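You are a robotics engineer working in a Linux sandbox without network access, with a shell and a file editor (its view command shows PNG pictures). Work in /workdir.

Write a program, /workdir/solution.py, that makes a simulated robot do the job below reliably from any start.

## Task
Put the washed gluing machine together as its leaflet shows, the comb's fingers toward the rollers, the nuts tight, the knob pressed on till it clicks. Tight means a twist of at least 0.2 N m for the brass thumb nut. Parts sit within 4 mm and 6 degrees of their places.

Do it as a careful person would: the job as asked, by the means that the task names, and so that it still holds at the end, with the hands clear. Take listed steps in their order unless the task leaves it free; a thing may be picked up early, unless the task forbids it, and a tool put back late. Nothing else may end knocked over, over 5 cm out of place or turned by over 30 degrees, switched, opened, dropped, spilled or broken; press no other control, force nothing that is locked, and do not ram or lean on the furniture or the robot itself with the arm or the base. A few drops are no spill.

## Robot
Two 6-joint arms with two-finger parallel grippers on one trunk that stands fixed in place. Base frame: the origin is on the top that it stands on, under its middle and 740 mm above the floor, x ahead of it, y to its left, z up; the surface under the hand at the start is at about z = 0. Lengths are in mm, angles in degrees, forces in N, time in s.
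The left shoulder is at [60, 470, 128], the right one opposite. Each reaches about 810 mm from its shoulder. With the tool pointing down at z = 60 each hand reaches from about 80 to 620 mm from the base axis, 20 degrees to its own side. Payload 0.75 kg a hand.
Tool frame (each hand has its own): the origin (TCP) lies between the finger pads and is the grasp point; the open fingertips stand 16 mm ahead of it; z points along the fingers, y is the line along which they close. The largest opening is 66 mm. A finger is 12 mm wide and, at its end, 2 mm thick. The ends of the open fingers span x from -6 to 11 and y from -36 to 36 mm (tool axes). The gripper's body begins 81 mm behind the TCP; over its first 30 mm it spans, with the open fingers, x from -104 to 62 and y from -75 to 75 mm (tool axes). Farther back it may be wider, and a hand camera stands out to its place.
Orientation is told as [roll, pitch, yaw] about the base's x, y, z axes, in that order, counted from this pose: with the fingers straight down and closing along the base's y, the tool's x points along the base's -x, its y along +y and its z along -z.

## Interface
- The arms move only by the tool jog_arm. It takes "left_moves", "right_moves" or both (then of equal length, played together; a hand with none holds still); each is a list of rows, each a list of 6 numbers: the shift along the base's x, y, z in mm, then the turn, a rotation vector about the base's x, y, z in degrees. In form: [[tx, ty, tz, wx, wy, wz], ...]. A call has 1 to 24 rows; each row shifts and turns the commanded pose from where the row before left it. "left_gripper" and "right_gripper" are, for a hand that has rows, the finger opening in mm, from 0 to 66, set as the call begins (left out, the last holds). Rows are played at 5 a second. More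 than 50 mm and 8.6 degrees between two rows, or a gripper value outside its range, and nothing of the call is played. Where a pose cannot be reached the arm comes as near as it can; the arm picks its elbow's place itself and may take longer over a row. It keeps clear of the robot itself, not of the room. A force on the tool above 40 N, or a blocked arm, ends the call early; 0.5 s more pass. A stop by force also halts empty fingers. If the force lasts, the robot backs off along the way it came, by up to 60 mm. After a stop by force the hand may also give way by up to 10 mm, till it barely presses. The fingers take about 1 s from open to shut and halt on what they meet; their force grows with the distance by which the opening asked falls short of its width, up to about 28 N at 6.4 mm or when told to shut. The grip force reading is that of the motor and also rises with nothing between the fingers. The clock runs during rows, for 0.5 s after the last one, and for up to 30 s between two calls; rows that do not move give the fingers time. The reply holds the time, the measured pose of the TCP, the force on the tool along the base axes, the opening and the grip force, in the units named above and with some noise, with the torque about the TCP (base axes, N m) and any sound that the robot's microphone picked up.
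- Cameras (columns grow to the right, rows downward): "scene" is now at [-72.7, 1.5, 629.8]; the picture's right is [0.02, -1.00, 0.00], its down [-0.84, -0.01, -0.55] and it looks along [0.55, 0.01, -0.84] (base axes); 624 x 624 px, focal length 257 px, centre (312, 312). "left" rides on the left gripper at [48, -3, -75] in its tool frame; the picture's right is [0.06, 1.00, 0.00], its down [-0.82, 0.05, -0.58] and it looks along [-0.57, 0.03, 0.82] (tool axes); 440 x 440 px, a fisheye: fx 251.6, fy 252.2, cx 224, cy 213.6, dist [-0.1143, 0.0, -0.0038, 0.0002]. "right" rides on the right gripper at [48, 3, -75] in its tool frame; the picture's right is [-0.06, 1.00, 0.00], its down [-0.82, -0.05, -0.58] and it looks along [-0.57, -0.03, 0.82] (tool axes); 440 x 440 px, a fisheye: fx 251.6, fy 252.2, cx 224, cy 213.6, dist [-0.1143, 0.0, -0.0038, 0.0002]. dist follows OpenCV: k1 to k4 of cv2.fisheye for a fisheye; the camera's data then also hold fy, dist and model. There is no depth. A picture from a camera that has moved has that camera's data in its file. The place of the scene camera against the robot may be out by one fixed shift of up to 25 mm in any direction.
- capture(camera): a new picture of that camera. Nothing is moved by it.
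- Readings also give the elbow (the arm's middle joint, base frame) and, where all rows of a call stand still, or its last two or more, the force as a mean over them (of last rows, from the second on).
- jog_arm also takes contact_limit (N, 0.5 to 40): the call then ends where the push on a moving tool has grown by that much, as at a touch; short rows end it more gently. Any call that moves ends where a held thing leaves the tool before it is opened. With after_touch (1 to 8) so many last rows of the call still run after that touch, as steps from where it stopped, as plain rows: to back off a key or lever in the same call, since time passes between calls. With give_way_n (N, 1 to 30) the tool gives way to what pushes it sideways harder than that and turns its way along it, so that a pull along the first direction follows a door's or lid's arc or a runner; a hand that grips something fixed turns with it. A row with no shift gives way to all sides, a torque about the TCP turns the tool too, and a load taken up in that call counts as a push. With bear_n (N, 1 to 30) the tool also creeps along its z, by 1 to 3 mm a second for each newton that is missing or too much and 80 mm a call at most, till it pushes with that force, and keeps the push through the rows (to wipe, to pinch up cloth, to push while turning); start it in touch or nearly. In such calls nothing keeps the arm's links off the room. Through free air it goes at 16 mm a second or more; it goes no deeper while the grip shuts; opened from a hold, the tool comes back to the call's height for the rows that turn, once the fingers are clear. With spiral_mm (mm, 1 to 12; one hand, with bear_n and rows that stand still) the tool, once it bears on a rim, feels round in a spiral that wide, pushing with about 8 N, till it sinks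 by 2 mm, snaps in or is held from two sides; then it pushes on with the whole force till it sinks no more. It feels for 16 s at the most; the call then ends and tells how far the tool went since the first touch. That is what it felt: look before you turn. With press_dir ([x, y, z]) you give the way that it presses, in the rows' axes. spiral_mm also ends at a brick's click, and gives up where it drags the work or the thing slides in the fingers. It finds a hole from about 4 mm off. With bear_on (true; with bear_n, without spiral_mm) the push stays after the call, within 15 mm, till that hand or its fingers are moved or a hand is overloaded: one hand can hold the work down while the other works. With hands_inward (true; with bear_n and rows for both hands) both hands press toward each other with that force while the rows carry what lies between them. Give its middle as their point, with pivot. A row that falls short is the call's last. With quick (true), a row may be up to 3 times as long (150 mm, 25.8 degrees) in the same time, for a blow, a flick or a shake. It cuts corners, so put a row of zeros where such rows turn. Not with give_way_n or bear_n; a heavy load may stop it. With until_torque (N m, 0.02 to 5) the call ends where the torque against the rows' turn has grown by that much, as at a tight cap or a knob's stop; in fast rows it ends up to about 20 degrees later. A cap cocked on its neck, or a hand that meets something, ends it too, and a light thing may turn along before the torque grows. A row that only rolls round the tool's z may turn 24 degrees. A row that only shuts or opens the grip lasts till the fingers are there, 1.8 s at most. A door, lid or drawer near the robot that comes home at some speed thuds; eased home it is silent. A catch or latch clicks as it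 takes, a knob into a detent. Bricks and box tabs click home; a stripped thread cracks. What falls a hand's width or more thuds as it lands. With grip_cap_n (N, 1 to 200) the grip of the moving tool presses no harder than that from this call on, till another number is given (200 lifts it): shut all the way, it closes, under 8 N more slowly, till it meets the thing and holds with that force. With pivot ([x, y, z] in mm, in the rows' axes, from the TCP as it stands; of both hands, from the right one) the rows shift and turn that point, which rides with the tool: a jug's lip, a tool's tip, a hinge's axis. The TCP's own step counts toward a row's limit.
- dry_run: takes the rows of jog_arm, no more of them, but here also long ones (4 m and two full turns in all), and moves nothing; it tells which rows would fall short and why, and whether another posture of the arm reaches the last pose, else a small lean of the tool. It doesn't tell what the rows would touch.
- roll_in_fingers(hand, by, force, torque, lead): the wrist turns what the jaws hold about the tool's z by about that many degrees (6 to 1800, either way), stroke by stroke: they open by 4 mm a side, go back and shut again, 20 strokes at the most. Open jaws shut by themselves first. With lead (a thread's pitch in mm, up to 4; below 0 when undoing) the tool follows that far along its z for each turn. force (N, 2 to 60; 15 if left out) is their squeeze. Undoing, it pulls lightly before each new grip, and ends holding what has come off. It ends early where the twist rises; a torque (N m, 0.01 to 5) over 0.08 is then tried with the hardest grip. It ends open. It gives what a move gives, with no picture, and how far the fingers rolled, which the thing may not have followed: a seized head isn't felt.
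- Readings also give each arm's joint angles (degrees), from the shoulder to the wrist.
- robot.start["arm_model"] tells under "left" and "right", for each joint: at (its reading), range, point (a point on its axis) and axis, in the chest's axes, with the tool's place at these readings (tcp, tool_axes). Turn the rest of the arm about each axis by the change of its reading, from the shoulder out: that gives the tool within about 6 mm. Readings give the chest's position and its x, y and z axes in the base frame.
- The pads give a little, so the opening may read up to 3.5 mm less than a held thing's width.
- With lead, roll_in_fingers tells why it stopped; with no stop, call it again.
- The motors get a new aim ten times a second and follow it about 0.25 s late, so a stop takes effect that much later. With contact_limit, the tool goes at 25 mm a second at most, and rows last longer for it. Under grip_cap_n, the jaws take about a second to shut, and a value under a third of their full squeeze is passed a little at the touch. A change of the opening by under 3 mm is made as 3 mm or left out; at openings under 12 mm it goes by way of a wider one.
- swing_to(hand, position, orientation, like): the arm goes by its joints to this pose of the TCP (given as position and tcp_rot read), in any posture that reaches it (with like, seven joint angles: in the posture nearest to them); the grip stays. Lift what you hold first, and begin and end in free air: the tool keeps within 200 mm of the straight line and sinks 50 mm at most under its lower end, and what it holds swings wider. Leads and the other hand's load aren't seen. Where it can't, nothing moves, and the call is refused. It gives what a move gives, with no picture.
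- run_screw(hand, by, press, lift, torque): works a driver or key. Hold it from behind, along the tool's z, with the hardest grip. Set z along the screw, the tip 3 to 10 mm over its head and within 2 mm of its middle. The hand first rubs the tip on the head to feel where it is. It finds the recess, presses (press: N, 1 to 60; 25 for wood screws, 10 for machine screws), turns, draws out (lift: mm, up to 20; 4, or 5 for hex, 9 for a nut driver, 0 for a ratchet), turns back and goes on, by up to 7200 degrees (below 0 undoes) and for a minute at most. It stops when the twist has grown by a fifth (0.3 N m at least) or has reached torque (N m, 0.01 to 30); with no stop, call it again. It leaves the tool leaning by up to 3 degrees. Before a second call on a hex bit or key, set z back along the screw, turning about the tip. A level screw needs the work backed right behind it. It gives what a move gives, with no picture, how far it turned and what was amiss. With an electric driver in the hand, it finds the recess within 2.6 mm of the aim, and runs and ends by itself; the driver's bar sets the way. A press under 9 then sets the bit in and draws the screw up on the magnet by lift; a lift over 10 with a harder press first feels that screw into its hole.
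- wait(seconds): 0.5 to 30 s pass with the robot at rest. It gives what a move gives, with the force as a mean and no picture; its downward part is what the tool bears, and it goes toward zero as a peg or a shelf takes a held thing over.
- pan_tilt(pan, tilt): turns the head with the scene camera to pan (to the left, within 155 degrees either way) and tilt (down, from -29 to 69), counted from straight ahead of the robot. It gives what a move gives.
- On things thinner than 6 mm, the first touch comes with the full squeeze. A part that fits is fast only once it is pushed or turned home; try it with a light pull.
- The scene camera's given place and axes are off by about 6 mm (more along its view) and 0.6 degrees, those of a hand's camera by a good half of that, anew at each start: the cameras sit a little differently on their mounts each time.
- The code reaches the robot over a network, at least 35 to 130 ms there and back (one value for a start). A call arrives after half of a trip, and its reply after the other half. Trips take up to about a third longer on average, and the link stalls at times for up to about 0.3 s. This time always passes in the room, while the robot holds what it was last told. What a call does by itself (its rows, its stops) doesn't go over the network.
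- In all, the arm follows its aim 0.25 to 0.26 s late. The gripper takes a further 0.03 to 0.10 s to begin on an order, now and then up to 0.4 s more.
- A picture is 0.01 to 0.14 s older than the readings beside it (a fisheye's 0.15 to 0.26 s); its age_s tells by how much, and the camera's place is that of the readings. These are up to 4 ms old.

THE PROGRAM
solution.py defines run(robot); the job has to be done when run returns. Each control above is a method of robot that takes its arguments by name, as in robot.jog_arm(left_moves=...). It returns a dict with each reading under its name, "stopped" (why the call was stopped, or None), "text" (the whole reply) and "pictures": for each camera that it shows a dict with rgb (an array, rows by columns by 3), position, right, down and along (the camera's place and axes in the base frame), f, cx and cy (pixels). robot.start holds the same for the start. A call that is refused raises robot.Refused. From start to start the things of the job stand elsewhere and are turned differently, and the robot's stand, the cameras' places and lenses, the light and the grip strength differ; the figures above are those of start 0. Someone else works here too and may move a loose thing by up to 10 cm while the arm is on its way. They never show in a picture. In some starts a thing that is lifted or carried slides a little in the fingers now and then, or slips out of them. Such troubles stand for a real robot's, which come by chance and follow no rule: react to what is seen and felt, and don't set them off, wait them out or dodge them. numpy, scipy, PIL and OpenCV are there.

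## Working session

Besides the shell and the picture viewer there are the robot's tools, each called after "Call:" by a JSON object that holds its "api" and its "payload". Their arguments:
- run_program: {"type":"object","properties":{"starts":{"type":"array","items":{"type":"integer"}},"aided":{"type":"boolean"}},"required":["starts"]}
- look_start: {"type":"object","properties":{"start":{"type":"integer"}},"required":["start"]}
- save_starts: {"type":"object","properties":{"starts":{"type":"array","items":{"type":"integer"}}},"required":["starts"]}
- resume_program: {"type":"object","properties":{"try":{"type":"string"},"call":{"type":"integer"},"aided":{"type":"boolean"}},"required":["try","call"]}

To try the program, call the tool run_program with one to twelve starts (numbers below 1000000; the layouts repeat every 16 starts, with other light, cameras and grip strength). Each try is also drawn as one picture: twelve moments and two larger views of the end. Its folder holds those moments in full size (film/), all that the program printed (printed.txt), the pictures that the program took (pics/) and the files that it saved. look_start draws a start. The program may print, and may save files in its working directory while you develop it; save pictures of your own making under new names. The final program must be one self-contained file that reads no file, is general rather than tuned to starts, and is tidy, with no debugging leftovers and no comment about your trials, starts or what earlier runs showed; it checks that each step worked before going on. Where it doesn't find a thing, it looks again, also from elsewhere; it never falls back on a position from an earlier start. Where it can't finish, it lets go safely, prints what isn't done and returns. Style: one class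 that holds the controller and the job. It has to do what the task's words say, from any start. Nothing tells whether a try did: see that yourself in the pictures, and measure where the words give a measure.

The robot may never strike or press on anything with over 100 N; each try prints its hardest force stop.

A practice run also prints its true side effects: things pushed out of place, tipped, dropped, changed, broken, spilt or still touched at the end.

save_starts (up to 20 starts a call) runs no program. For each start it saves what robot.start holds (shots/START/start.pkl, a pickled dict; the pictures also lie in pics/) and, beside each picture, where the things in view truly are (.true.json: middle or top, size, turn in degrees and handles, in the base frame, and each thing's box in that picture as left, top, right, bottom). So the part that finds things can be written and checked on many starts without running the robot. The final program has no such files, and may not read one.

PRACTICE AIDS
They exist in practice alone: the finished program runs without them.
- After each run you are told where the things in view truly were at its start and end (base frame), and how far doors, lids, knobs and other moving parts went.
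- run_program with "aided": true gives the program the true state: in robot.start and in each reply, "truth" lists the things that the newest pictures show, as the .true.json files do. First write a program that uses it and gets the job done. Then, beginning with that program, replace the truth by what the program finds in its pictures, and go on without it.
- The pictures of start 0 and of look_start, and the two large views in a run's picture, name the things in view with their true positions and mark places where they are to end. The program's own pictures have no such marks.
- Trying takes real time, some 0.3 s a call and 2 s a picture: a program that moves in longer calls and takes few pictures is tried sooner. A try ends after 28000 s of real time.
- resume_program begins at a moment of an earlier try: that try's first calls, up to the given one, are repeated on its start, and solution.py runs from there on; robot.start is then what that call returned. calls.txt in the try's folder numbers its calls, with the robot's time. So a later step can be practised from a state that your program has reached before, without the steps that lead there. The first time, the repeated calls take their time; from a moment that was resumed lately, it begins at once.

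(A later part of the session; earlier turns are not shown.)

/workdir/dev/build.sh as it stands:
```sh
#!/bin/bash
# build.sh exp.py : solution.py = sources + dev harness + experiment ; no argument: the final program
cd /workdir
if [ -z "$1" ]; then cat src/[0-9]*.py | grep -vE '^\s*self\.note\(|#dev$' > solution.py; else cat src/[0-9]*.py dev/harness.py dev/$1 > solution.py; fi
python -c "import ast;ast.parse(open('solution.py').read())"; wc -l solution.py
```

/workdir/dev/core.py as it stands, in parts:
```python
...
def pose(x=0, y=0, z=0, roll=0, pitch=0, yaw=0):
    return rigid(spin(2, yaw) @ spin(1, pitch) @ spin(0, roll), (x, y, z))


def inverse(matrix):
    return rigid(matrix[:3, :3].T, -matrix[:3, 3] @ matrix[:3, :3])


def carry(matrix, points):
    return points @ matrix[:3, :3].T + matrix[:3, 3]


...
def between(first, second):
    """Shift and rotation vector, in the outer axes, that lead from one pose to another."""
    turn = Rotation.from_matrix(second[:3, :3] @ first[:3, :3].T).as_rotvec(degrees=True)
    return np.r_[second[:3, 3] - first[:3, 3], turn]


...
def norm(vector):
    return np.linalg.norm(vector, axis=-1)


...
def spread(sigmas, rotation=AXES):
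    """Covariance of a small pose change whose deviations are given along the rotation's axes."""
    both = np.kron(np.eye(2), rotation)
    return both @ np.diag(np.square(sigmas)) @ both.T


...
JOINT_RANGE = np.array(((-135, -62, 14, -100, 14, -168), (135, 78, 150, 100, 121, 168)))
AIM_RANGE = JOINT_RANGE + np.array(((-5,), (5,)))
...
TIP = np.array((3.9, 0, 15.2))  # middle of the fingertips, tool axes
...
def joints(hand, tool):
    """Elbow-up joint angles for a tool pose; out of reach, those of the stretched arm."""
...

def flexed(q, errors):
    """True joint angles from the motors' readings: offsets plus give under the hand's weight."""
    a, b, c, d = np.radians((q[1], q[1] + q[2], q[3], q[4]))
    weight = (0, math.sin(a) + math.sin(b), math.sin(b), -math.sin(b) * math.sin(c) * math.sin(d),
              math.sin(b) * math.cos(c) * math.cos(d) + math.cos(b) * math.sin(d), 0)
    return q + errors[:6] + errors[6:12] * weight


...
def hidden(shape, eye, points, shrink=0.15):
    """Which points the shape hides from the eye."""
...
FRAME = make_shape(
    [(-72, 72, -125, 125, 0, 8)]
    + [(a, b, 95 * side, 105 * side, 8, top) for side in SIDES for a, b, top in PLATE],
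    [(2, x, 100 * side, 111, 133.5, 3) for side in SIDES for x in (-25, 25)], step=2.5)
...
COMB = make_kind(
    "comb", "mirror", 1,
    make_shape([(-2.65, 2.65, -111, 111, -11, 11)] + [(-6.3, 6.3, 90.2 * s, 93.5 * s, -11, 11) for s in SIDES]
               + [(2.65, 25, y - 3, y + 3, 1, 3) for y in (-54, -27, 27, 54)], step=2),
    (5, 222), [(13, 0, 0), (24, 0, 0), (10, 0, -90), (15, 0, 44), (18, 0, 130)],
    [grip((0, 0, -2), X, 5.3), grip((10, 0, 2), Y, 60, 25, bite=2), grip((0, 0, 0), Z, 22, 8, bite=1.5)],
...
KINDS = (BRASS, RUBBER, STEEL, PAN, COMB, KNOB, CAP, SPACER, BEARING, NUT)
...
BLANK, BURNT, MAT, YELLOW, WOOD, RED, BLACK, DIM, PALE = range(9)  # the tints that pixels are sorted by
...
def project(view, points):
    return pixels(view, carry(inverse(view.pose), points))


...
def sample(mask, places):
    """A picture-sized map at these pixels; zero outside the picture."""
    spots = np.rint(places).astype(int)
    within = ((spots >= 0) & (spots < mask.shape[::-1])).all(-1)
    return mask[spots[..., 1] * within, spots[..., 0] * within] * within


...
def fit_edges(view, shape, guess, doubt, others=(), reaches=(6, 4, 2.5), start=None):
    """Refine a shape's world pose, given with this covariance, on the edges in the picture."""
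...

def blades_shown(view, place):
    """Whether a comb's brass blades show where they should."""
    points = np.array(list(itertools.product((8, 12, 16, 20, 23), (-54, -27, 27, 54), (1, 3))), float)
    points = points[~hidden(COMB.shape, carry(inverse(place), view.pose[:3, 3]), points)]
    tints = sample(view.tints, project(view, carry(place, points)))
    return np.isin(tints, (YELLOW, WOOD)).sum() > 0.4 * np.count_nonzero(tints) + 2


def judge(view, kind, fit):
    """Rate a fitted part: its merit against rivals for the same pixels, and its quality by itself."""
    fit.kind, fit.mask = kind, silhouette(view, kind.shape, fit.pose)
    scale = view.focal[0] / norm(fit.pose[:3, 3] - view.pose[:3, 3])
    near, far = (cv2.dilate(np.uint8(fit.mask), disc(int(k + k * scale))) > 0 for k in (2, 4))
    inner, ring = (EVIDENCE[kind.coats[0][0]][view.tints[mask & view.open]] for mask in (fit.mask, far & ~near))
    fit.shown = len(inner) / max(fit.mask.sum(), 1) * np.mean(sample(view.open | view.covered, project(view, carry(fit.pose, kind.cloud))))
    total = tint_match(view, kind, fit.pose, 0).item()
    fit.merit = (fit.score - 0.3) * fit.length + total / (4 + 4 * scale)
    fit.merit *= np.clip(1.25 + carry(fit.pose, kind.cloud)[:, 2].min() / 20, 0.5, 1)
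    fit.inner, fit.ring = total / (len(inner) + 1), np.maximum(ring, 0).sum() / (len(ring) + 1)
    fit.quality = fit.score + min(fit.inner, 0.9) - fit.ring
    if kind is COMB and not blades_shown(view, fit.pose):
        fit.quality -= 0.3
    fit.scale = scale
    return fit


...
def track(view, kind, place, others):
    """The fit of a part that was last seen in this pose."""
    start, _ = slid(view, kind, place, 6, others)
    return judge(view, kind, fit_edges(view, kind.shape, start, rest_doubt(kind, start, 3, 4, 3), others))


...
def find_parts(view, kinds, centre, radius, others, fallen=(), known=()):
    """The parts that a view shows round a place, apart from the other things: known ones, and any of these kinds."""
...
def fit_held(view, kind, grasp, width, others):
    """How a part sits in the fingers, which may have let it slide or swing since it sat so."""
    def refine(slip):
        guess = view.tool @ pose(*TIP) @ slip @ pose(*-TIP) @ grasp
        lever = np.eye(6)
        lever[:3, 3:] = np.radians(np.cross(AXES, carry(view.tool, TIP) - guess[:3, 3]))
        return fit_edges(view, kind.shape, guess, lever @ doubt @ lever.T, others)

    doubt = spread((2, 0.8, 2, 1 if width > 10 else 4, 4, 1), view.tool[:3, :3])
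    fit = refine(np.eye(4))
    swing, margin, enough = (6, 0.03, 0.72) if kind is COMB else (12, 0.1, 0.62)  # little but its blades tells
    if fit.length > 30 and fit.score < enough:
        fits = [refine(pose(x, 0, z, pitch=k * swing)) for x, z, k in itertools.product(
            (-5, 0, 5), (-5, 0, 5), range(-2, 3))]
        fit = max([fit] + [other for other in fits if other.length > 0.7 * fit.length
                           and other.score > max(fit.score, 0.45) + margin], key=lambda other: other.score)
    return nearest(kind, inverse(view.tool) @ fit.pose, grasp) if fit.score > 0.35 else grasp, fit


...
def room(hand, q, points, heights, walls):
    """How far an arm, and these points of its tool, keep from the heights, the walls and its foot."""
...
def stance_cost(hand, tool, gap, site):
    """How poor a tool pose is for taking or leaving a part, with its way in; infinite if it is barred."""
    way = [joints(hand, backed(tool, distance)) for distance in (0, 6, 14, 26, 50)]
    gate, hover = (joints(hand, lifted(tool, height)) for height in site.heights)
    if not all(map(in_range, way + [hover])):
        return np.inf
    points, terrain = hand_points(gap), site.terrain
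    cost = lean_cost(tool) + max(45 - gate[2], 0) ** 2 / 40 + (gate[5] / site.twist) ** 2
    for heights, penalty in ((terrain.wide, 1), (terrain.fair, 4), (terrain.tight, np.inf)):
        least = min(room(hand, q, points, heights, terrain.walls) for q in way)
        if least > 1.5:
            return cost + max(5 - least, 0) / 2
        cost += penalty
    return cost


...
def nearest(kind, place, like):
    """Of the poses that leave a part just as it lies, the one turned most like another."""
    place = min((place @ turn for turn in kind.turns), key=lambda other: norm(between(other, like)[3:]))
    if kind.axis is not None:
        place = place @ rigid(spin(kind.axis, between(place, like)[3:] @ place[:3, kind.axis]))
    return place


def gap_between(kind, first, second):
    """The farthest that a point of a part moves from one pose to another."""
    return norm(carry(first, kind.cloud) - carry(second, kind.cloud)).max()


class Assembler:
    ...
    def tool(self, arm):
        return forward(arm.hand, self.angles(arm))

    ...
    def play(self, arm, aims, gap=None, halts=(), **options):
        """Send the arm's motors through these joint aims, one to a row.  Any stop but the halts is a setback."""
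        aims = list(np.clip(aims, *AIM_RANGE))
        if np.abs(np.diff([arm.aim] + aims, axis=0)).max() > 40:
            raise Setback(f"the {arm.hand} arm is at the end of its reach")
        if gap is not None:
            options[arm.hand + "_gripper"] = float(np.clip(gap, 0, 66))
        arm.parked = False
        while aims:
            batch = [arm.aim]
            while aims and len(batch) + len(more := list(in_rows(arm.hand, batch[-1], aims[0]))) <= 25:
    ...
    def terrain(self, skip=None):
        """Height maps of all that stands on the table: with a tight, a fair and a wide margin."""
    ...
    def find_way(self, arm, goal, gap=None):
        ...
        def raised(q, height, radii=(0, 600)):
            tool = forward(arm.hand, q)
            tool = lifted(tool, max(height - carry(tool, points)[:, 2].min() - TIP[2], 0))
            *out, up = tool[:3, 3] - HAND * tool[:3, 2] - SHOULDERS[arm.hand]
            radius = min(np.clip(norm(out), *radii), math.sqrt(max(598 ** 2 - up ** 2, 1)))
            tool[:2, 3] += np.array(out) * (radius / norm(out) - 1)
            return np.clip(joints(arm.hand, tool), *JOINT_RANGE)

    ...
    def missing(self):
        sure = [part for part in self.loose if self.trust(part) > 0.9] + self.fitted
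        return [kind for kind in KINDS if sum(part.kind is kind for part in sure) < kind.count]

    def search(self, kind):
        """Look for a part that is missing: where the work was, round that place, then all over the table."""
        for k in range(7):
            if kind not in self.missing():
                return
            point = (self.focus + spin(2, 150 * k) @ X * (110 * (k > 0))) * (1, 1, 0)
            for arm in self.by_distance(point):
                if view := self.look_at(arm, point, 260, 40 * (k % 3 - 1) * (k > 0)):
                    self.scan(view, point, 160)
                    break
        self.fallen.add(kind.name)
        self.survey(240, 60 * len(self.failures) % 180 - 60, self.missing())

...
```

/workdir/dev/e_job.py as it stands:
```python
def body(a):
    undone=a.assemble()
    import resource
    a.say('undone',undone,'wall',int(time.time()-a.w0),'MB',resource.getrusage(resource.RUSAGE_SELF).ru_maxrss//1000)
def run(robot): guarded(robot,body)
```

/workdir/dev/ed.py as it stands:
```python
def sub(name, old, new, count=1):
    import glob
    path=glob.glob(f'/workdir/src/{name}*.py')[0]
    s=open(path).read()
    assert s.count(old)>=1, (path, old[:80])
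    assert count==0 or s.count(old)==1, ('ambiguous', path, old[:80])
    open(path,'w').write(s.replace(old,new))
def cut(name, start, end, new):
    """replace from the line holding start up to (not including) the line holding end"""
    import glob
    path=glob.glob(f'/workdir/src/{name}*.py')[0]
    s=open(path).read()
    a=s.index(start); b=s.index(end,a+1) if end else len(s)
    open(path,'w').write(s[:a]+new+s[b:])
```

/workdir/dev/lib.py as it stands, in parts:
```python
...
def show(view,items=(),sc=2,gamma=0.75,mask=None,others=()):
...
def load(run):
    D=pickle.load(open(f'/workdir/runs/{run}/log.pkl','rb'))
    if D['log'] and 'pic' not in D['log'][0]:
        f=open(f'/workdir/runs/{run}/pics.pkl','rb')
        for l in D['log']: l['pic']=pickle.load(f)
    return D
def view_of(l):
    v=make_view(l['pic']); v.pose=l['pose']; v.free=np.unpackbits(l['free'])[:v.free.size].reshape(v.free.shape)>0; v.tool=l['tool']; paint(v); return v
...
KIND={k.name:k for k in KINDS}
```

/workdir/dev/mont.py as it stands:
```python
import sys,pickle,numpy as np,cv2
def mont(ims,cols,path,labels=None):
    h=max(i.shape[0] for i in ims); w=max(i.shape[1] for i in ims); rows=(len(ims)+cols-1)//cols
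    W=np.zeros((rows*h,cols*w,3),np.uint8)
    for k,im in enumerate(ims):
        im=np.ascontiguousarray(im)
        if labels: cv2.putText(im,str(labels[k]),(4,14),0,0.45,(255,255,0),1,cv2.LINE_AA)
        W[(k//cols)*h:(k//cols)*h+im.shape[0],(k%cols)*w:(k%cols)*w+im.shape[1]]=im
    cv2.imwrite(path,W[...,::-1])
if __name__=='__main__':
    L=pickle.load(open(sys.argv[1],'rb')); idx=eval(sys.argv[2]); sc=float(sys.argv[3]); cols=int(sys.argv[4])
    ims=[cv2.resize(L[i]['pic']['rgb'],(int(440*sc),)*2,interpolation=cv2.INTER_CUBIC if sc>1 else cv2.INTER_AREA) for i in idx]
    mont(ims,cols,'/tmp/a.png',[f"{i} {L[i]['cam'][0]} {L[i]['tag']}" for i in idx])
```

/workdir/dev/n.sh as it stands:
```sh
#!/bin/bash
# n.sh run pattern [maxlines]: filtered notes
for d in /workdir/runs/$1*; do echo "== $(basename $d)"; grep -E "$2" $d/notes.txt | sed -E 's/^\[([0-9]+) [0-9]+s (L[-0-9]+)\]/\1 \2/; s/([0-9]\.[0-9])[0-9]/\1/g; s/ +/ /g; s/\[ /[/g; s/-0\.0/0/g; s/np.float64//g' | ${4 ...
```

View /tmp/a.png

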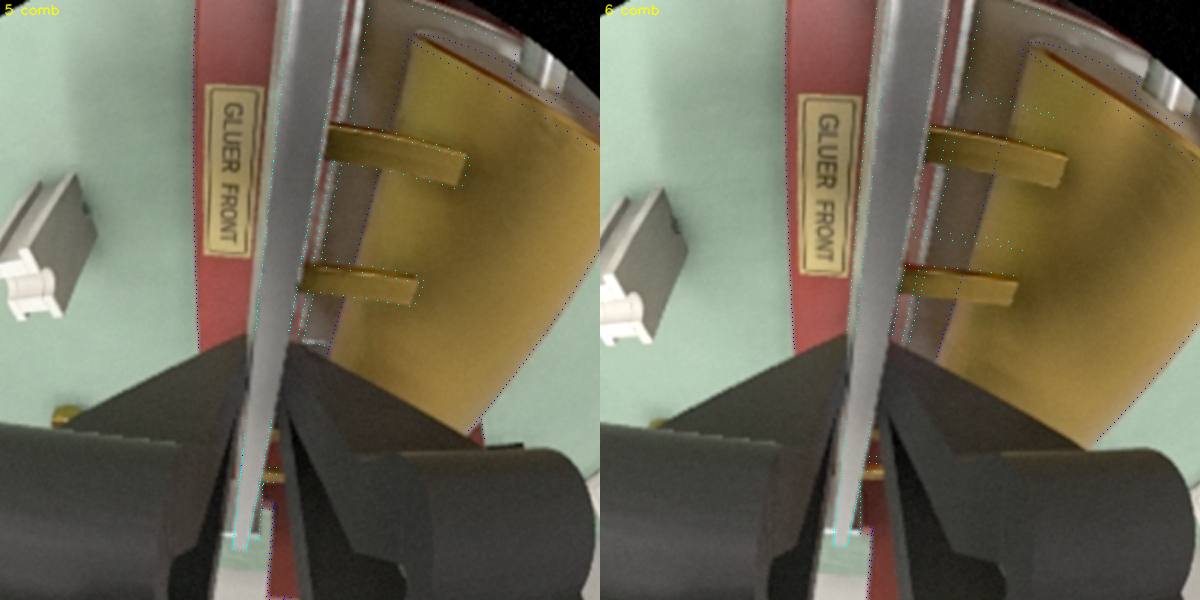

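```bash
cd /workdir/dev; python - <<'E'
from ed import *
cut('35','def blades_shown(view, place):','def judge(view','''def blades_shown(view, place):
    """The share of a comb's brass blades that shows where it should."""
    points = np.array(list(itertools.product((5, 8, 12, 16, 20, 23), np.add.outer((-54, -27, 27, 54), (-2, 2)).flat, (1, 3))))
    points = points[~hidden(COMB.shape, carry(inverse(place), view.pose[:3, 3]), points, 0.01)]
    tints = sample(view.tints, project(view, carry(place, points)))
    return np.isin(tints, (YELLOW, WOOD)).sum() / (np.count_nonzero(tints) + 8)


''')
sub('35','if kind is COMB and not blades_shown(view, fit.pose):','if kind is COMB and blades_shown(view, fit.pose) < 0.36:')
cut('35','        return fit_edges(view, kind.shape, guess, lever @ doubt @ lever.T, others)','    return nearest(kind, inverse(view.tool)','''        fit = fit_edges(view, kind.shape, guess, lever @ doubt @ lever.T, others)
        fit.merit = fit.score + (0.6 * (blades_shown(view, fit.pose) - 0.8) if kind is COMB else 0)
        return fit

    doubt = spread((2, 0.8, 2, 1 if width > 10 else 4, 4, 1), view.tool[:3, :3])
    fit = refine(np.eye(4))
    if fit.length > 30 and fit.merit < 0.62:
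        fits = [refine(pose(x, 0, z, pitch=k * (6 if kind is COMB else 12)))
                for x, z, k in itertools.product((-5, 0, 5), (-5, 0, 5), range(-2, 3))]
        fit = max([fit] + [other for other in fits if other.length > 0.7 * fit.length
                           and other.merit > max(fit.merit, 0.45) + 0.1], key=lambda other: other.merit)
''')
sub('10','''def flexed(q, errors):''','''def confined(q, limits):
    """Joint angles brought within limits; an arm that is stretched too far keeps its direction."""
    return np.clip(q + max(limits[0, 2] - q[2], 0) * np.array((0, -0.5, 1, 0, -0.5, 0)), *limits)


def flexed(q, errors):''')
sub('50','aims = list(np.clip(aims, *AIM_RANGE))','aims = [confined(aim, AIM_RANGE) for aim in aims]')
sub('50','return np.clip(joints(arm.hand, tool), *JOINT_RANGE)','return confined(joints(arm.hand, tool), JOINT_RANGE)')
E
cat > t_held2.py <<'E'
from lib import *
rng=np.random.default_rng(0)
res={}
for run in sys.argv[1:]:
    D=load(run); L=D['log']
    for i,l in enumerate(L):
        if not l['held'] or 'grasp' not in l or l['held'][0]!='comb' or l['gap']>10: continue
        k=COMB; v=view_of(l); oth=[(FRAME,l['machine'])]+[(KIND[n].shape,l['machine']@T) for n,T in l['fitted']]
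        g=l['held'][1] if '039' in run else l['grasp']; out=[]
        slips=[np.eye(4)]+[pose(rng.uniform(-4,4),0,rng.uniform(-4,4),pitch=rng.uniform(-9,9)) for t in range(2)]
        for t,slip in enumerate(slips):
            g2,f2=fit_held(v,k,pose(*TIP)@slip@pose(*-TIP)@g,5.3,oth)
            res.setdefault(t>0,[]).append(gap_between(k,g2,g)); out.append('%.1f/%.2f/%.2f'%(gap_between(k,g2,g),f2.score,blades_shown(v,f2.pose)))
        print(run[-2:],i,*out)
for n,r in res.items(): print(n,len(r),np.percentile(r,[50,75,90]).round(1))
E
time python t_held2.py 039_start58 037_start48 037_start49 037_start50 037_start51 037_start52 037_start56
```

```text
58 2 2.6/0.50/0.78 18.3/0.43/0.32 10.6/0.35/0.08
58 3 0.9/0.53/0.72 0.6/0.53/0.75 11.7/0.43/0.51
58 4 0.7/0.57/0.78 2.6/0.54/0.78 3.9/0.54/0.78
58 5 1.4/0.53/0.78 15.9/0.49/0.63 5.8/0.46/0.63
58 6 3.6/0.52/0.78 22.1/0.35/0.54 3.4/0.43/0.69
48 115 0.1/0.62/0.79 0.0/0.62/0.79 0.2/0.62/0.79
48 116 0.2/0.57/0.79 0.3/0.58/0.79 0.2/0.57/0.79
48 117 0.4/0.57/0.76 1.4/0.57/0.76 10.3/0.50/0.50
48 118 0.2/0.56/0.71 14.9/0.44/0.44 15.8/0.49/0.54
48 119 0.2/0.54/0.74 7.8/0.53/0.58 19.1/0.45/0.50
49 70 0.0/0.57/0.78 0.2/0.57/0.78 0.1/0.57/0.78
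49 71 0.2/0.49/0.66 1.2/0.49/0.66 19.5/0.35/0.61
49 72 0.5/0.53/0.66 1.2/0.54/0.68 10.7/0.51/0.58
49 73 0.1/0.56/0.63 8.1/0.46/0.46 7.9/0.54/0.55
49 74 0.1/0.56/0.63 1.5/0.57/0.63 9.2/0.47/0.54
50 58 0.1/0.68/0.58 11.4/0.60/0.63 18.9/0.52/0.50
50 59 0.1/0.59/0.79 0.3/0.60/0.79 0.3/0.59/0.79
50 60 0.1/0.61/0.79 0.3/0.62/0.79 0.8/0.61/0.79
50 61 0.2/0.55/0.79 8.1/0.45/0.53 18.5/0.52/0.62
50 62 0.0/0.56/0.79 10.1/0.52/0.68 0.2/0.56/0.79
50 63 0.0/0.58/0.71 10.2/0.45/0.62 10.2/0.57/0.62
50 64 0.0/0.59/0.72 19.7/0.55/0.39 0.0/0.59/0.72
50 65 0.1/0.60/0.72 6.7/0.54/0.67 0.2/0.60/0.72
51 65 0.1/0.74/0.34 7.0/0.68/0.08 0.4/0.74/0.34
51 66 0.3/0.68/0.79 5.7/0.65/0.76 1.3/0.69/0.79
51 67 0.0/0.68/0.79 0.0/0.69/0.79 0.3/0.68/0.79
51 68 0.5/0.69/0.79 0.4/0.69/0.79 0.9/0.69/0.79
51 69 0.3/0.69/0.79 1.4/0.70/0.79 0.4/0.70/0.79
52 61 0.0/0.69/0.74 5.9/0.64/0.72 0.4/0.70/0.74
52 62 0.0/0.56/0.79 2.1/0.58/0.80 1.7/0.57/0.80
52 63 0.1/0.58/0.80 0.8/0.57/0.80 1.7/0.58/0.80
52 64 0.1/0.57/0.79 0.4/0.57/0.79 0.5/0.57/0.79
52 65 0.2/0.56/0.79 0.4/0.57/0.79 0.5/0.56/0.79
56 69 0.1/0.53/0.43 7.7/0.50/0.38 14.2/0.45/0.35
56 70 0.3/0.53/0.71 12.7/0.45/0.65 9.4/0.45/0.42
56 71 0.1/0.58/0.77 14.4/0.57/0.67 0.3/0.58/0.77
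56 72 0.0/0.59/0.77 0.4/0.59/0.77 0.9/0.59/0.77
56 73 0.1/0.58/0.77 0.3/0.59/0.77 11.8/0.57/0.67
False 38 [0.10 0.30 0.80]
True 76 [ 1.90 10.20 15.90]
real	1m21.813s
user	1m19.454s
sys	0m0.726s
```

```bash
cd /workdir/dev; python - <<'E'
from ed import *
sub('35','(0.6 * (blades_shown(view, fit.pose) - 0.8) if','(0.8 * (blades_shown(view, fit.pose) - 0.7) if')
E
time python t_held2.py 039_start58 037_start48 037_start49 037_start50 037_start51 037_start52 037_start56 | tail -2; cat t_c.py
```

```text
False 38 [0.10 0.30 0.80]
True 76 [0.90 5.60 9.80]
from lib import *
for run in sys.argv[2:]:
    D=load(run)
    for i,l in enumerate(D['log']):
        for n,T,q in l.get('found',[]):
            if n==sys.argv[1]: print(run[-2:],i,T[:3,3].round(),'x',T[:3,0].round(2),'z',T[:3,2].round(2),'q %.2f'%q,'dist %.0f'%norm(l['pose'][:3,3]-T[:3,3]))
real	1m3.763s
user	1m2.302s
sys	0m0.453s
```

```bash
cd /workdir/dev; cat > t_track.py <<'E'
from lib import *
ims=[];lab=[]
for run,idx in (('037_start61',(61,)),('037_start58',(57,66,67,75,76)),('037_start52',(58,)),('037_start49',(67,)),('037_start56',(66,))):
    D=load(run)
    for i in idx:
        l=D['log'][i]
        if 'centre' not in l: print('no scan',run,i); continue
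        v=view_of(l); oth=[(FRAME,l['machine'])]+[(KIND[n].shape,l['machine']@T) for n,T in l['fitted']]
        known=[Record(kind=KIND[n],pose=T) for n,T in l['things'] if norm(T[:2,3]-l['centre'][:2])<70]
        F=find_parts(v,KINDS,l['centre'],l['radius'],oth,(),known)
        for k in known:
            f=track(v,k.kind,k.pose,oth); print(run[-2:],i,'track',k.kind.name,between(k.pose,f.pose),'s%.2f q%.2f m%.0f sh%.2f b%.2f'%(f.score,f.quality,f.merit,f.shown,blades_shown(v,f.pose)))
        for f in F: print('     found',f.kind.name,f.pose[:3,3].round(),f.pose[2,:3],'s%.2f q%.2f m%.0f'%(f.score,f.quality,f.merit))
        ims.append(show(v,[(f.kind.shape,f.pose) for f in F],1.2)[:400,100:430]); lab.append(f'{run[-2:]} {i}')
mont(ims,5,'/tmp/a.png',lab)
E
python t_track.py; ./n.sh 037_start61 "." 400 | sed -n '/===== 4/,$p' | head -40
```

```text
61 61 track comb [ 0.01  0.12 -0.12 -1.02  0.13 -0.26] s0.71 q1.49 m668 sh0.74 b0.76
     found comb [473.00 388.00  21.00] [-0.65 -0.06  0.76] s0.71 q1.49 m668
58 57 track comb [ 0.08 -1.13  0.23 -0.89  0.22 -0.37] s0.64 q1.54 m955 sh0.82 b0.82
     found comb [397.00 238.00  13.00] [0.05 0.00 1.00] s0.64 q1.54 m955
58 66 track comb [-0.23 -0.35 -0.36  0.57 -0.17 -0.58] s0.66 q1.56 m1122 sh0.72 b0.74
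     found comb [397.00 233.00  12.00] [-0.01 -0.01  1.00] s0.66 q1.56 m1122
58 67 track comb [ 0.04 -0.80  0.51  0.75  0.90  0.54] s0.53 q1.26 m411 sh0.79 b0.43
     found comb [396.00 235.00  15.00] [-0.03  0.02  1.00] s0.65 q1.55 m888
58 75 track comb [-0.61 -8.31 -0.04 -1.60 -1.69  0.29] s0.58 q1.45 m571 sh0.78 b0.44
     found comb [449.00 374.00  13.00] [0.03 0.00 1.00] s0.74 q1.64 m1078
58 76 track comb [ 7.38  2.82  0.81 -0.68  1.15 -0.20] s0.02 q-1.14 m-492 sh0.74 b0.00
52 58 track comb [-1.25 -0.42 -1.70 -0.53  4.91 -0.16] s0.79 q1.69 m794 sh0.71 b0.57
     found comb [506.00 274.00  11.00] [ 0.05 -0.00  1.00] s0.79 q1.69 m794
no scan 037_start49 67
no scan 037_start56 66
178 L60 ===== 4 comb
178 L60 PLAN comb left 6.9 True [472.7 387.5 20.7] tool z [-0.3 0.0 -0.9] x [0.2 0.9 0]
181 L61 scan [array([-0.4, -0.1, -6.6, -9.9, -39.6, 1.8])]
181 L61 refit 0.5 [0 0 0 -0.7 0.1 0.2]
184 L61 line_up 2 [-0.2 0.5 -0.5] [0.0 0.1 -0.1]
185 L62 refit 0.2 [0.2 -0.2 0.2 2.1 12.9 -1.2]
185 L62 SETBACK the comb does not lie where it was seen do:1883 fetch:1562 take:1491 grab:1457 refit:1438
187 L62 ===== 4 comb
187 L62 SETBACK no comb is seen within reach do:1883 fetch:1560 choose:1550
192 L63 ===== 4 comb
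192 L63 SETBACK no comb is seen within reach do:1883 fetch:1560 choose:1550
196 L64 ===== 4 comb
196 L64 SETBACK no comb is seen within reach do:1883 fetch:1560 choose:1550
200 L65 ===== 4 comb
200 L65 SETBACK no comb is seen within reach do:1883 fetch:1560 choose:1550
207 L67 ===== 4 comb
207 L67 SETBACK no comb is seen within reach do:1883 fetch:1560 choose:1550
```

View /tmp/a.png

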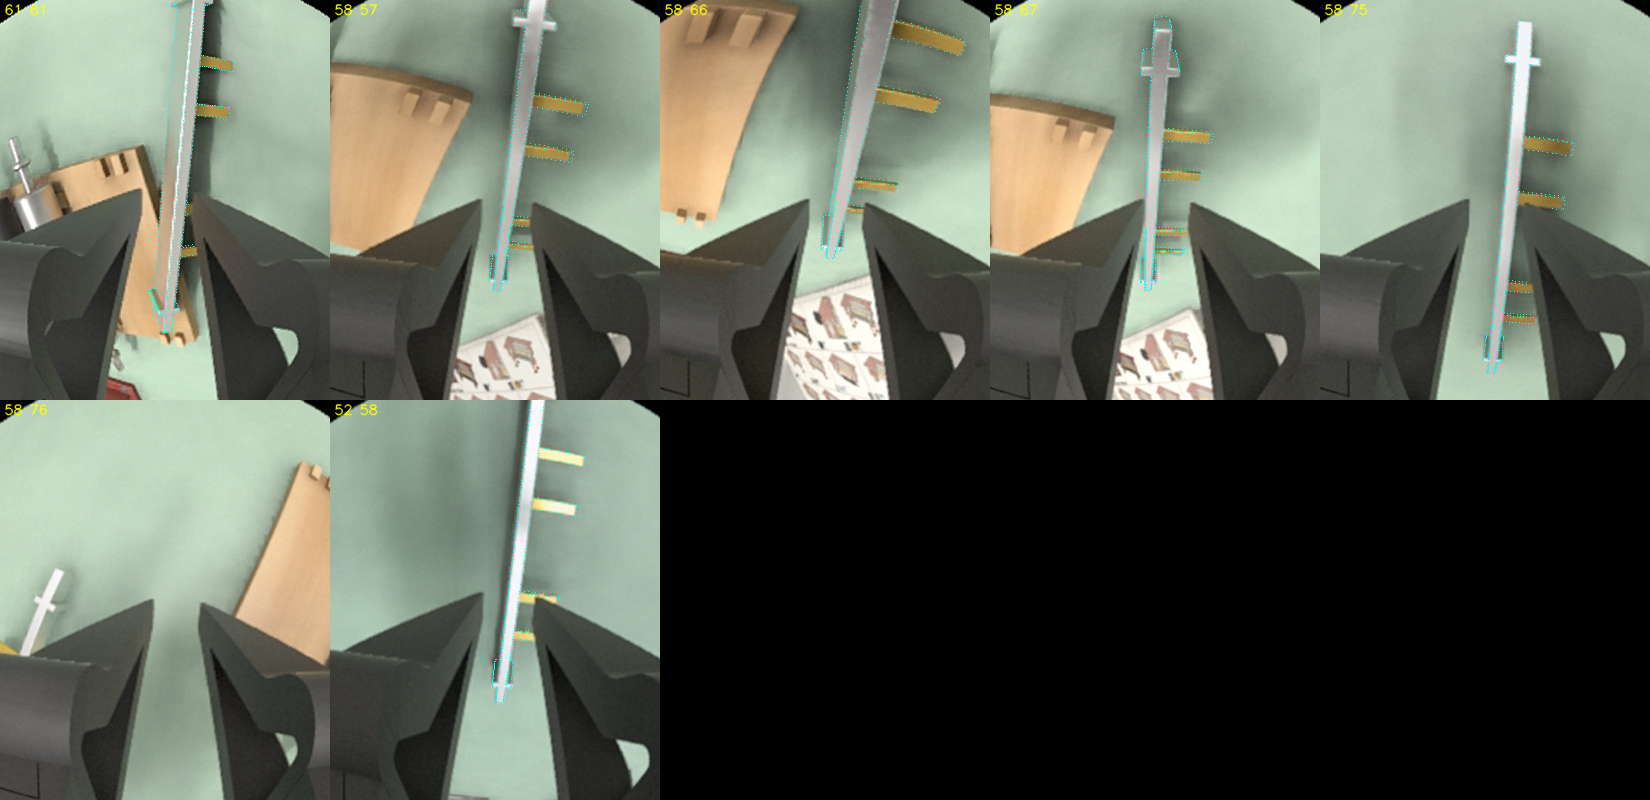

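```bash
cd /workdir/dev; python - <<'E'
from ed import *
sub('60','''            if kind not in self.missing():
                return
            point''','''            if k and kind not in self.missing():
                return
            point''')
sub('45','''    for heights, penalty in ((terrain.wide''','''    cost += max(10 - room(hand, hover, points, terrain.tight, terrain.walls), 0) / 2
    for heights, penalty in ((terrain.wide''')
E
./build.sh e_job.py
```

```text
2061 solution.py
```

Call:
{"api": "run_program", "payload": {"starts": [77,72,69,70,71,73,75,76]}}

```text
start 77: the program ran to its end; ended at 1888 s after 760 calls; force stops 0; side effects: none; picture: runs/040_start77/film.png
truly, at the start (base frame, mm): 
truly, at the end (base frame, mm): glue pan middle [300.0, 1.0, 22.0], turned -90.0 degrees; bronze half bearing middle [300.0, -100.0, 44.0], turned -90.0 degrees; white spacer block middle [300.0, -100.0, 73.0], turned -90.0 degrees; bronze half bearing middle [300.0, -100.0, 102.0], turned -90.0 degrees; black cap bar middle [300.0, 100.0, 117.0], turned -89.0 degrees; white spacer block middle [300.0, 100.0, 73.0], turned -90.0 degrees; black cap bar middle [145.0, 9.0, 9.0], turned -9.0 degrees; brass glue roller middle [300.0, -8.0, 52.0], turned 180.0 degrees; rubber feed roller middle [301.0, 0.0, 94.0], turned -180.0 degrees; steel metering roller middle [342.0, 0.0, 52.0], turned -180.0 degrees; pick-off comb middle [263.0, -1.0, 67.0], turned -90.0 degrees; brass thumb nut middle [389.0, -372.0, 7.0], turned 34.0 degrees; brass thumb nut middle [276.0, -467.0, 7.0], turned 153.0 degrees; brass thumb nut middle [238.0, -344.0, 7.0], turned -5.0 degrees; brass thumb nut middle [493.0, -269.0, 7.0], turned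 132.0 degrees; black winding knob middle [450.0, -181.0, 31.0], turned -17.0 degrees
[53 161s cpu69] complete [296.00  -4.00]
Setback: the cap bar slipped out of the left hand.
Setback: no cap bar is seen within reach.
Setback: no cap bar is seen within reach.
Setback: no cap bar is seen within reach.
Setback: no cap bar is seen within reach.
Setback: no cap bar is seen within reach.
Setback: no cap bar is seen within reach.
[760 1888s cpu921] undone [12, 13, 14, 15, 16, 17] wall 2434 MB 333

start 72: the program ran to its end; ended at 2117 s after 895 calls; force stops 0; side effects: none; picture: runs/040_start72/film.png
truly, at the start (base frame, mm): 
truly, at the end (base frame, mm): glue pan middle [200.0, 0.0, 22.0], turned -90.0 degrees; bronze half bearing middle [200.0, 100.0, 44.0], turned -90.0 degrees; white spacer block middle [200.0, 100.0, 73.0], turned -90.0 degrees; bronze half bearing middle [200.0, -100.0, 44.0], turned -90.0 degrees; black cap bar middle [199.0, 100.0, 117.0], turned -90.0 degrees; bronze half bearing middle [200.0, -100.0, 102.0], turned 89.0 degrees; white spacer block middle [200.0, -100.0, 73.0], turned 90.0 degrees; black cap bar middle [200.0, -100.0, 117.0], turned 90.0 degrees; brass glue roller middle [200.0, -7.0, 52.0], turned 180.0 degrees; rubber feed roller middle [200.0, -1.0, 94.0], turned 180.0 degrees; steel metering roller middle [242.0, 0.0, 52.0], turned 180.0 degrees; pick-off comb middle [162.0, 0.0, 67.0], turned -90.0 degrees; brass thumb nut middle [301.0, 37.0, 13.0], turned -91.0 degrees; brass thumb nut middle [469.0, -255.0, 7.0], turned -131.0 degrees; brass thumb nut middle [330.0, -333.0, 7.0], turned -125.0 degrees; brass thumb nut middle [87.0, -168.0, 7.0], turned 174.0 degrees
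[55 180s cpu79] complete [200.00   1.00]
Setback: the bearing slipped out of the right hand.
Setback: the bearing slipped out of the right hand.
Setback: the right arm was halted: stopped in row 21 (right hand): the arm was blocked (upper arm on something outside); the commanded pose is now the measured one.
Setback: the cap bar slipped out of the right hand.
Setback: the nut slipped out of the right hand.
Setback: the nut slipped out of the left hand.
Setback: the nut does not lie where it was seen.
Setback: the nut does not lie where it was seen.
Setback: the nut does not lie where it was seen.
Setback: the nut does not lie where it was seen.
[895 2117s cpu781] undone [13, 14, 15, 16, 17] wall 2506 MB 369

start 69: the program ran to its end; ended at 1827 s after 1011 calls; force stops 0; side effects: none; picture: runs/040_start69/film.png
truly, at the start (base frame, mm): glue pan middle [474.0, 17.0, 14.0], turned -94.0 degrees; bronze half bearing middle [491.0, -535.0, 8.0], turned 41.0 degrees; white spacer block middle [269.0, -450.0, 21.0], turned -48.0 degrees; bronze half bearing middle [306.0, -320.0, 8.0], turned -71.0 degrees; black cap bar middle [444.0, -149.0, 6.0], turned 47.0 degrees; bronze half bearing middle [256.0, -213.0, 8.0], turned -90.0 degrees; white spacer block middle [217.0, -95.0, 21.0], turned -174.0 degrees; bronze half bearing middle [150.0, -363.0, 8.0], turned -96.0 degrees; black cap bar middle [381.0, -390.0, 6.0], turned 122.0 degrees; brass glue roller middle [180.0, 287.0, 38.0], turned 175.0 degrees; rubber feed roller middle [250.0, 288.0, 28.0], turned 175.0 degrees; steel metering roller middle [310.0, 282.0, 27.0], turned 175.0 degrees; pick-off comb middle [452.0, 310.0, 19.0], turned 18.0 degrees; brass thumb nut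 middle [369.0, -519.0, 7.0], turned -155.0 degrees; brass thumb nut middle [127.0, -86.0, 7.0], turned 8.0 degrees; brass thumb nut middle [229.0, -255.0, 7.0], turned -76.0 degrees
truly, at the end (base frame, mm): glue pan middle [301.0, -50.0, 22.0], turned -90.0 degrees; bronze half bearing middle [300.0, -150.0, 44.0], turned 90.0 degrees; white spacer block middle [300.0, 50.0, 73.0], turned 90.0 degrees; bronze half bearing middle [300.0, 50.0, 102.0], turned 90.0 degrees; black cap bar middle [300.0, -150.0, 117.0], turned -90.0 degrees; bronze half bearing middle [300.0, 50.0, 44.0], turned -90.0 degrees; white spacer block middle [300.0, -149.0, 73.0], turned 90.0 degrees; bronze half bearing middle [300.0, -150.0, 102.0], turned -90.0 degrees; black cap bar middle [301.0, 50.0, 117.0], turned -90.0 degrees; brass glue roller middle [299.0, -57.0, 52.0], turned 180.0 degrees; rubber feed roller middle [300.0, -50.0, 94.0], turned -180.0 degrees; steel metering roller middle [342.0, -51.0, 52.0], turned 0.0 degrees; pick-off comb middle [262.0, -50.0, 67.0], turned -90.0 degrees; brass thumb nut middle [146.0, -1.0, 7.0], turned -61.0 degrees; brass thumb nut middle [325.0, 50.0, 130.0], turned 71.0 degrees; brass thumb nut middle [229.0, -255.0, 7.0], turned -76.0 degrees
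[55 169s cpu71] complete [305.00 -54.00]
Setback: the pan does not lie where it was seen.
Setback: the steel roller has swung round in the fingers.
Setback: the steel roller has swung round in the fingers.
Setback: the nut has swung round in the fingers.
Setback: the nut has swung round in the fingers.
Setback: the nut has swung round in the fingers.
Setback: the nut has swung round in the fingers.
Setback: the nut has swung round in the fingers.
Setback: the nut has swung round in the fingers.
[1011 1826s cpu275] undone [14, 15, 16, 17] wall 1918 MB 338

start 70: the program ran to its end; ended at 1997 s after 1109 calls; force stops 0; side effects: none; picture: runs/040_start70/film.png
truly, at the start (base frame, mm): 
truly, at the end (base frame, mm): glue pan middle [300.0, 0.0, 22.0], turned -90.0 degrees; white spacer block middle [300.0, -100.0, 73.0], turned -90.0 degrees; bronze half bearing middle [300.0, -100.0, 102.0], turned 90.0 degrees; black cap bar middle [300.0, 100.0, 117.0], turned 90.0 degrees; white spacer block middle [300.0, 101.0, 73.0], turned -90.0 degrees; bronze half bearing middle [300.0, 100.0, 102.0], turned 90.0 degrees; black cap bar middle [301.0, -100.0, 117.0], turned 90.0 degrees; brass glue roller middle [300.0, -6.0, 52.0], turned 0.0 degrees; rubber feed roller middle [300.0, -1.0, 94.0], turned -180.0 degrees; steel metering roller middle [342.0, -1.0, 52.0], turned 180.0 degrees; pick-off comb middle [263.0, 1.0, 67.0], turned -90.0 degrees; brass thumb nut middle [325.0, 100.0, 130.0], turned -18.0 degrees; brass thumb nut middle [325.0, -100.0, 130.0], turned 159.0 degrees; brass thumb nut middle [275.0, -100.0, 130.0], turned -108.0 degrees; brass thumb nut middle [275.0, 100.0, 130.0], turned 11.0 degrees; black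 winding knob middle [301.0, -127.0, 52.0], turned 0.0 degrees
[55 169s cpu73] complete [301.00   2.00]
Setback: the pan has swung round in the fingers.
Setback: the cap bar does not go home.
[1109 1996s cpu263] undone [] wall 2028 MB 339

start 71: the program ran to its end; ended at 2446 s after 1198 calls; force stops 0; side effects: none; picture: runs/040_start71/film.png
truly, at the start (base frame, mm): 
truly, at the end (base frame, mm): glue pan middle [301.0, -50.0, 22.0], turned 90.0 degrees; bronze half bearing middle [300.0, 50.0, 44.0], turned 90.0 degrees; white spacer block middle [300.0, 50.0, 73.0], turned -90.0 degrees; bronze half bearing middle [300.0, 50.0, 102.0], turned 90.0 degrees; black cap bar middle [300.0, -150.0, 117.0], turned 90.0 degrees; bronze half bearing middle [300.0, -150.0, 102.0], turned 90.0 degrees; white spacer block middle [300.0, -150.0, 73.0], turned 90.0 degrees; black cap bar middle [301.0, 50.0, 117.0], turned -90.0 degrees; brass glue roller middle [299.0, -57.0, 52.0], turned 0.0 degrees; rubber feed roller middle [300.0, -49.0, 94.0], turned -180.0 degrees; steel metering roller middle [342.0, -51.0, 52.0], turned 180.0 degrees; pick-off comb middle [263.0, -50.0, 67.0], turned -90.0 degrees; brass thumb nut middle [325.0, -150.0, 130.0], turned -13.0 degrees; brass thumb nut middle [275.0, 50.0, 130.0], turned 178.0 degrees; brass thumb nut middle [275.0, -150.0, 130.0], turned -158.0 degrees; brass thumb nut middle [325.0, 50.0, 130.0], turned -108.0 degrees
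[55 182s cpu73] complete [295.00 -49.00]
Setback: the brass roller slipped out of the left hand.
Setback: the rubber roller slipped out of the left hand.
Setback: no bearing is seen within reach.
Setback: no bearing is seen within reach.
Setback: the nut slipped out of the right hand.
Setback: the nut slipped out of the right hand.
Setback: the nut slipped out of the right hand.
[1198 2446s cpu397] undone [] wall 2380 MB 366

start 73: the program ran to its end; ended at 1761 s after 989 calls; force stops 0; side effects: none; picture: runs/040_start73/film.png
truly, at the start (base frame, mm): glue pan middle [462.0, -3.0, 14.0], turned -77.0 degrees; bronze half bearing middle [373.0, -411.0, 8.0], turned -31.0 degrees; white spacer block middle [122.0, -335.0, 21.0], turned -129.0 degrees; bronze half bearing middle [230.0, -333.0, 8.0], turned -91.0 degrees; black cap bar middle [395.0, -215.0, 6.0], turned 73.0 degrees; bronze half bearing middle [133.0, -149.0, 8.0], turned 142.0 degrees; white spacer block middle [183.0, -119.0, 21.0], turned 158.0 degrees; bronze half bearing middle [288.0, -413.0, 8.0], turned -61.0 degrees; black cap bar middle [242.0, -507.0, 6.0], turned -47.0 degrees; brass glue roller middle [244.0, 253.0, 38.0], turned -165.0 degrees; rubber feed roller middle [309.0, 278.0, 28.0], turned -165.0 degrees; steel metering roller middle [367.0, 294.0, 27.0], turned -165.0 degrees; pick-off comb middle [435.0, 312.0, 23.0], turned -75.0 degrees; brass thumb nut middle [352.0, -333.0, 7.0], turned -21.0 degrees; brass thumb nut middle [416.0, -350.0, 7.0], turned -36.0 degrees; brass thumb nut middle [440.0, -411.0, 7.0], turned 124.0 degrees
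truly, at the end (base frame, mm): glue pan middle [300.0, -50.0, 22.0], turned -90.0 degrees; white spacer block middle [300.0, -150.0, 73.0], turned 90.0 degrees; bronze half bearing middle [300.0, -150.0, 102.0], turned -90.0 degrees; black cap bar middle [300.0, -150.0, 117.0], turned 90.0 degrees; bronze half bearing middle [300.0, 50.0, 44.0], turned 90.0 degrees; white spacer block middle [300.0, 50.0, 73.0], turned -90.0 degrees; bronze half bearing middle [300.0, 50.0, 102.0], turned 90.0 degrees; black cap bar middle [300.0, 51.0, 117.0], turned 90.0 degrees; brass glue roller middle [300.0, -56.0, 52.0], turned 0.0 degrees; rubber feed roller middle [300.0, -50.0, 94.0], turned 0.0 degrees; steel metering roller middle [342.0, -51.0, 52.0], turned 180.0 degrees; pick-off comb middle [262.0, -51.0, 67.0], turned -90.0 degrees; brass thumb nut middle [275.0, 50.0, 130.0], turned -4.0 degrees; brass thumb nut middle [275.0, -150.0, 130.0], turned -32.0 degrees; brass thumb nut middle [325.0, -150.0, 130.0], turned 157.0 degrees; brass thumb nut middle [325.0, 50.0, 130.0], turned 157.0 degrees
[49 151s cpu58] comb:2 [301.00 -47.00]
Setback: no comb is seen within reach.
Setback: the nut does not lie where it was seen.
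[989 1761s cpu177] undone [] wall 1691 MB 356

start 75: the program ran to its end; ended at 2020 s after 1125 calls; force stops 0; side effects: none; picture: runs/040_start75/film.png
truly, at the start (base frame, mm): glue pan middle [441.0, -44.0, 14.0], turned 92.0 degrees; bronze half bearing middle [305.0, -264.0, 8.0], turned 111.0 degrees; white spacer block middle [235.0, -444.0, 21.0], turned 75.0 degrees; bronze half bearing middle [223.0, -347.0, 8.0], turned -74.0 degrees; black cap bar middle [191.0, -58.0, 6.0], turned -26.0 degrees; bronze half bearing middle [289.0, -364.0, 8.0], turned -155.0 degrees; white spacer block middle [471.0, -400.0, 21.0], turned 135.0 degrees; bronze half bearing middle [149.0, -344.0, 8.0], turned -86.0 degrees; black cap bar middle [408.0, -494.0, 6.0], turned -149.0 degrees; brass glue roller middle [160.0, 172.0, 38.0], turned -164.0 degrees; rubber feed roller middle [224.0, 199.0, 28.0], turned -164.0 degrees; steel metering roller middle [282.0, 216.0, 27.0], turned -164.0 degrees; pick-off comb middle [498.0, 184.0, 11.0], turned -93.0 degrees; brass thumb nut middle [116.0, -133.0, 7.0], turned 25.0 degrees; brass thumb nut middle [537.0, -438.0, 7.0], turned 9.0 degrees; brass thumb nut middle [487.0, -157.0, 7.0], turned 22.0 degrees
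truly, at the end (base frame, mm): glue pan middle [301.0, -49.0, 22.0], turned 90.0 degrees; bronze half bearing middle [300.0, 50.0, 44.0], turned -90.0 degrees; white spacer block middle [300.0, 50.0, 73.0], turned -90.0 degrees; bronze half bearing middle [300.0, 50.0, 102.0], turned 90.0 degrees; black cap bar middle [300.0, 50.0, 117.0], turned 90.0 degrees; white spacer block middle [300.0, -150.0, 73.0], turned 90.0 degrees; bronze half bearing middle [300.0, -150.0, 102.0], turned -90.0 degrees; black cap bar middle [300.0, -150.0, 117.0], turned -90.0 degrees; brass glue roller middle [300.0, -56.0, 52.0], turned -180.0 degrees; rubber feed roller middle [300.0, -51.0, 94.0], turned 0.0 degrees; steel metering roller middle [342.0, -51.0, 52.0], turned -180.0 degrees; pick-off comb middle [263.0, -51.0, 67.0], turned -90.0 degrees; brass thumb nut middle [325.0, -150.0, 130.0], turned 28.0 degrees; brass thumb nut middle [275.0, 50.0, 130.0], turned 67.0 degrees; brass thumb nut middle [275.0, -150.0, 130.0], turned -169.0 degrees; brass thumb nut middle [325.0, 50.0, 130.0], turned 45.0 degrees
[59 190s cpu79] complete [301.00 -52.00]
Setback: the comb slipped out of the left hand.
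Setback: the nut slipped out of the right hand.
[1125 2020s cpu242] undone [] wall 1992 MB 368

start 76: the program ran to its end; ended at 1707 s after 917 calls; force stops 0; side effects: none; picture: runs/040_start76/film.png
truly, at the start (base frame, mm): 
truly, at the end (base frame, mm): glue pan middle [201.0, -51.0, 22.0], turned 90.0 degrees; white spacer block middle [200.0, -150.0, 73.0], turned 90.0 degrees; bronze half bearing middle [200.0, -150.0, 102.0], turned -90.0 degrees; black cap bar middle [200.0, -150.0, 117.0], turned 90.0 degrees; bronze half bearing middle [200.0, 50.0, 44.0], turned -90.0 degrees; white spacer block middle [200.0, 50.0, 73.0], turned 90.0 degrees; bronze half bearing middle [200.0, 50.0, 102.0], turned 89.0 degrees; black cap bar middle [201.0, 50.0, 117.0], turned 90.0 degrees; brass glue roller middle [200.0, -57.0, 52.0], turned 180.0 degrees; rubber feed roller middle [200.0, -50.0, 94.0], turned 180.0 degrees; steel metering roller middle [242.0, -51.0, 52.0], turned -180.0 degrees; pick-off comb middle [163.0, -50.0, 67.0], turned -90.0 degrees; brass thumb nut middle [225.0, 50.0, 130.0], turned -150.0 degrees; brass thumb nut middle [175.0, -150.0, 130.0], turned 138.0 degrees; brass thumb nut middle [225.0, -150.0, 130.0], turned -108.0 degrees; brass thumb nut middle [175.0, 50.0, 130.0], turned 41.0 degrees
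[56 194s cpu75] cap :1 [201.00 -50.00]
[917 1707s cpu187] undone [] wall 1684 MB 352
```

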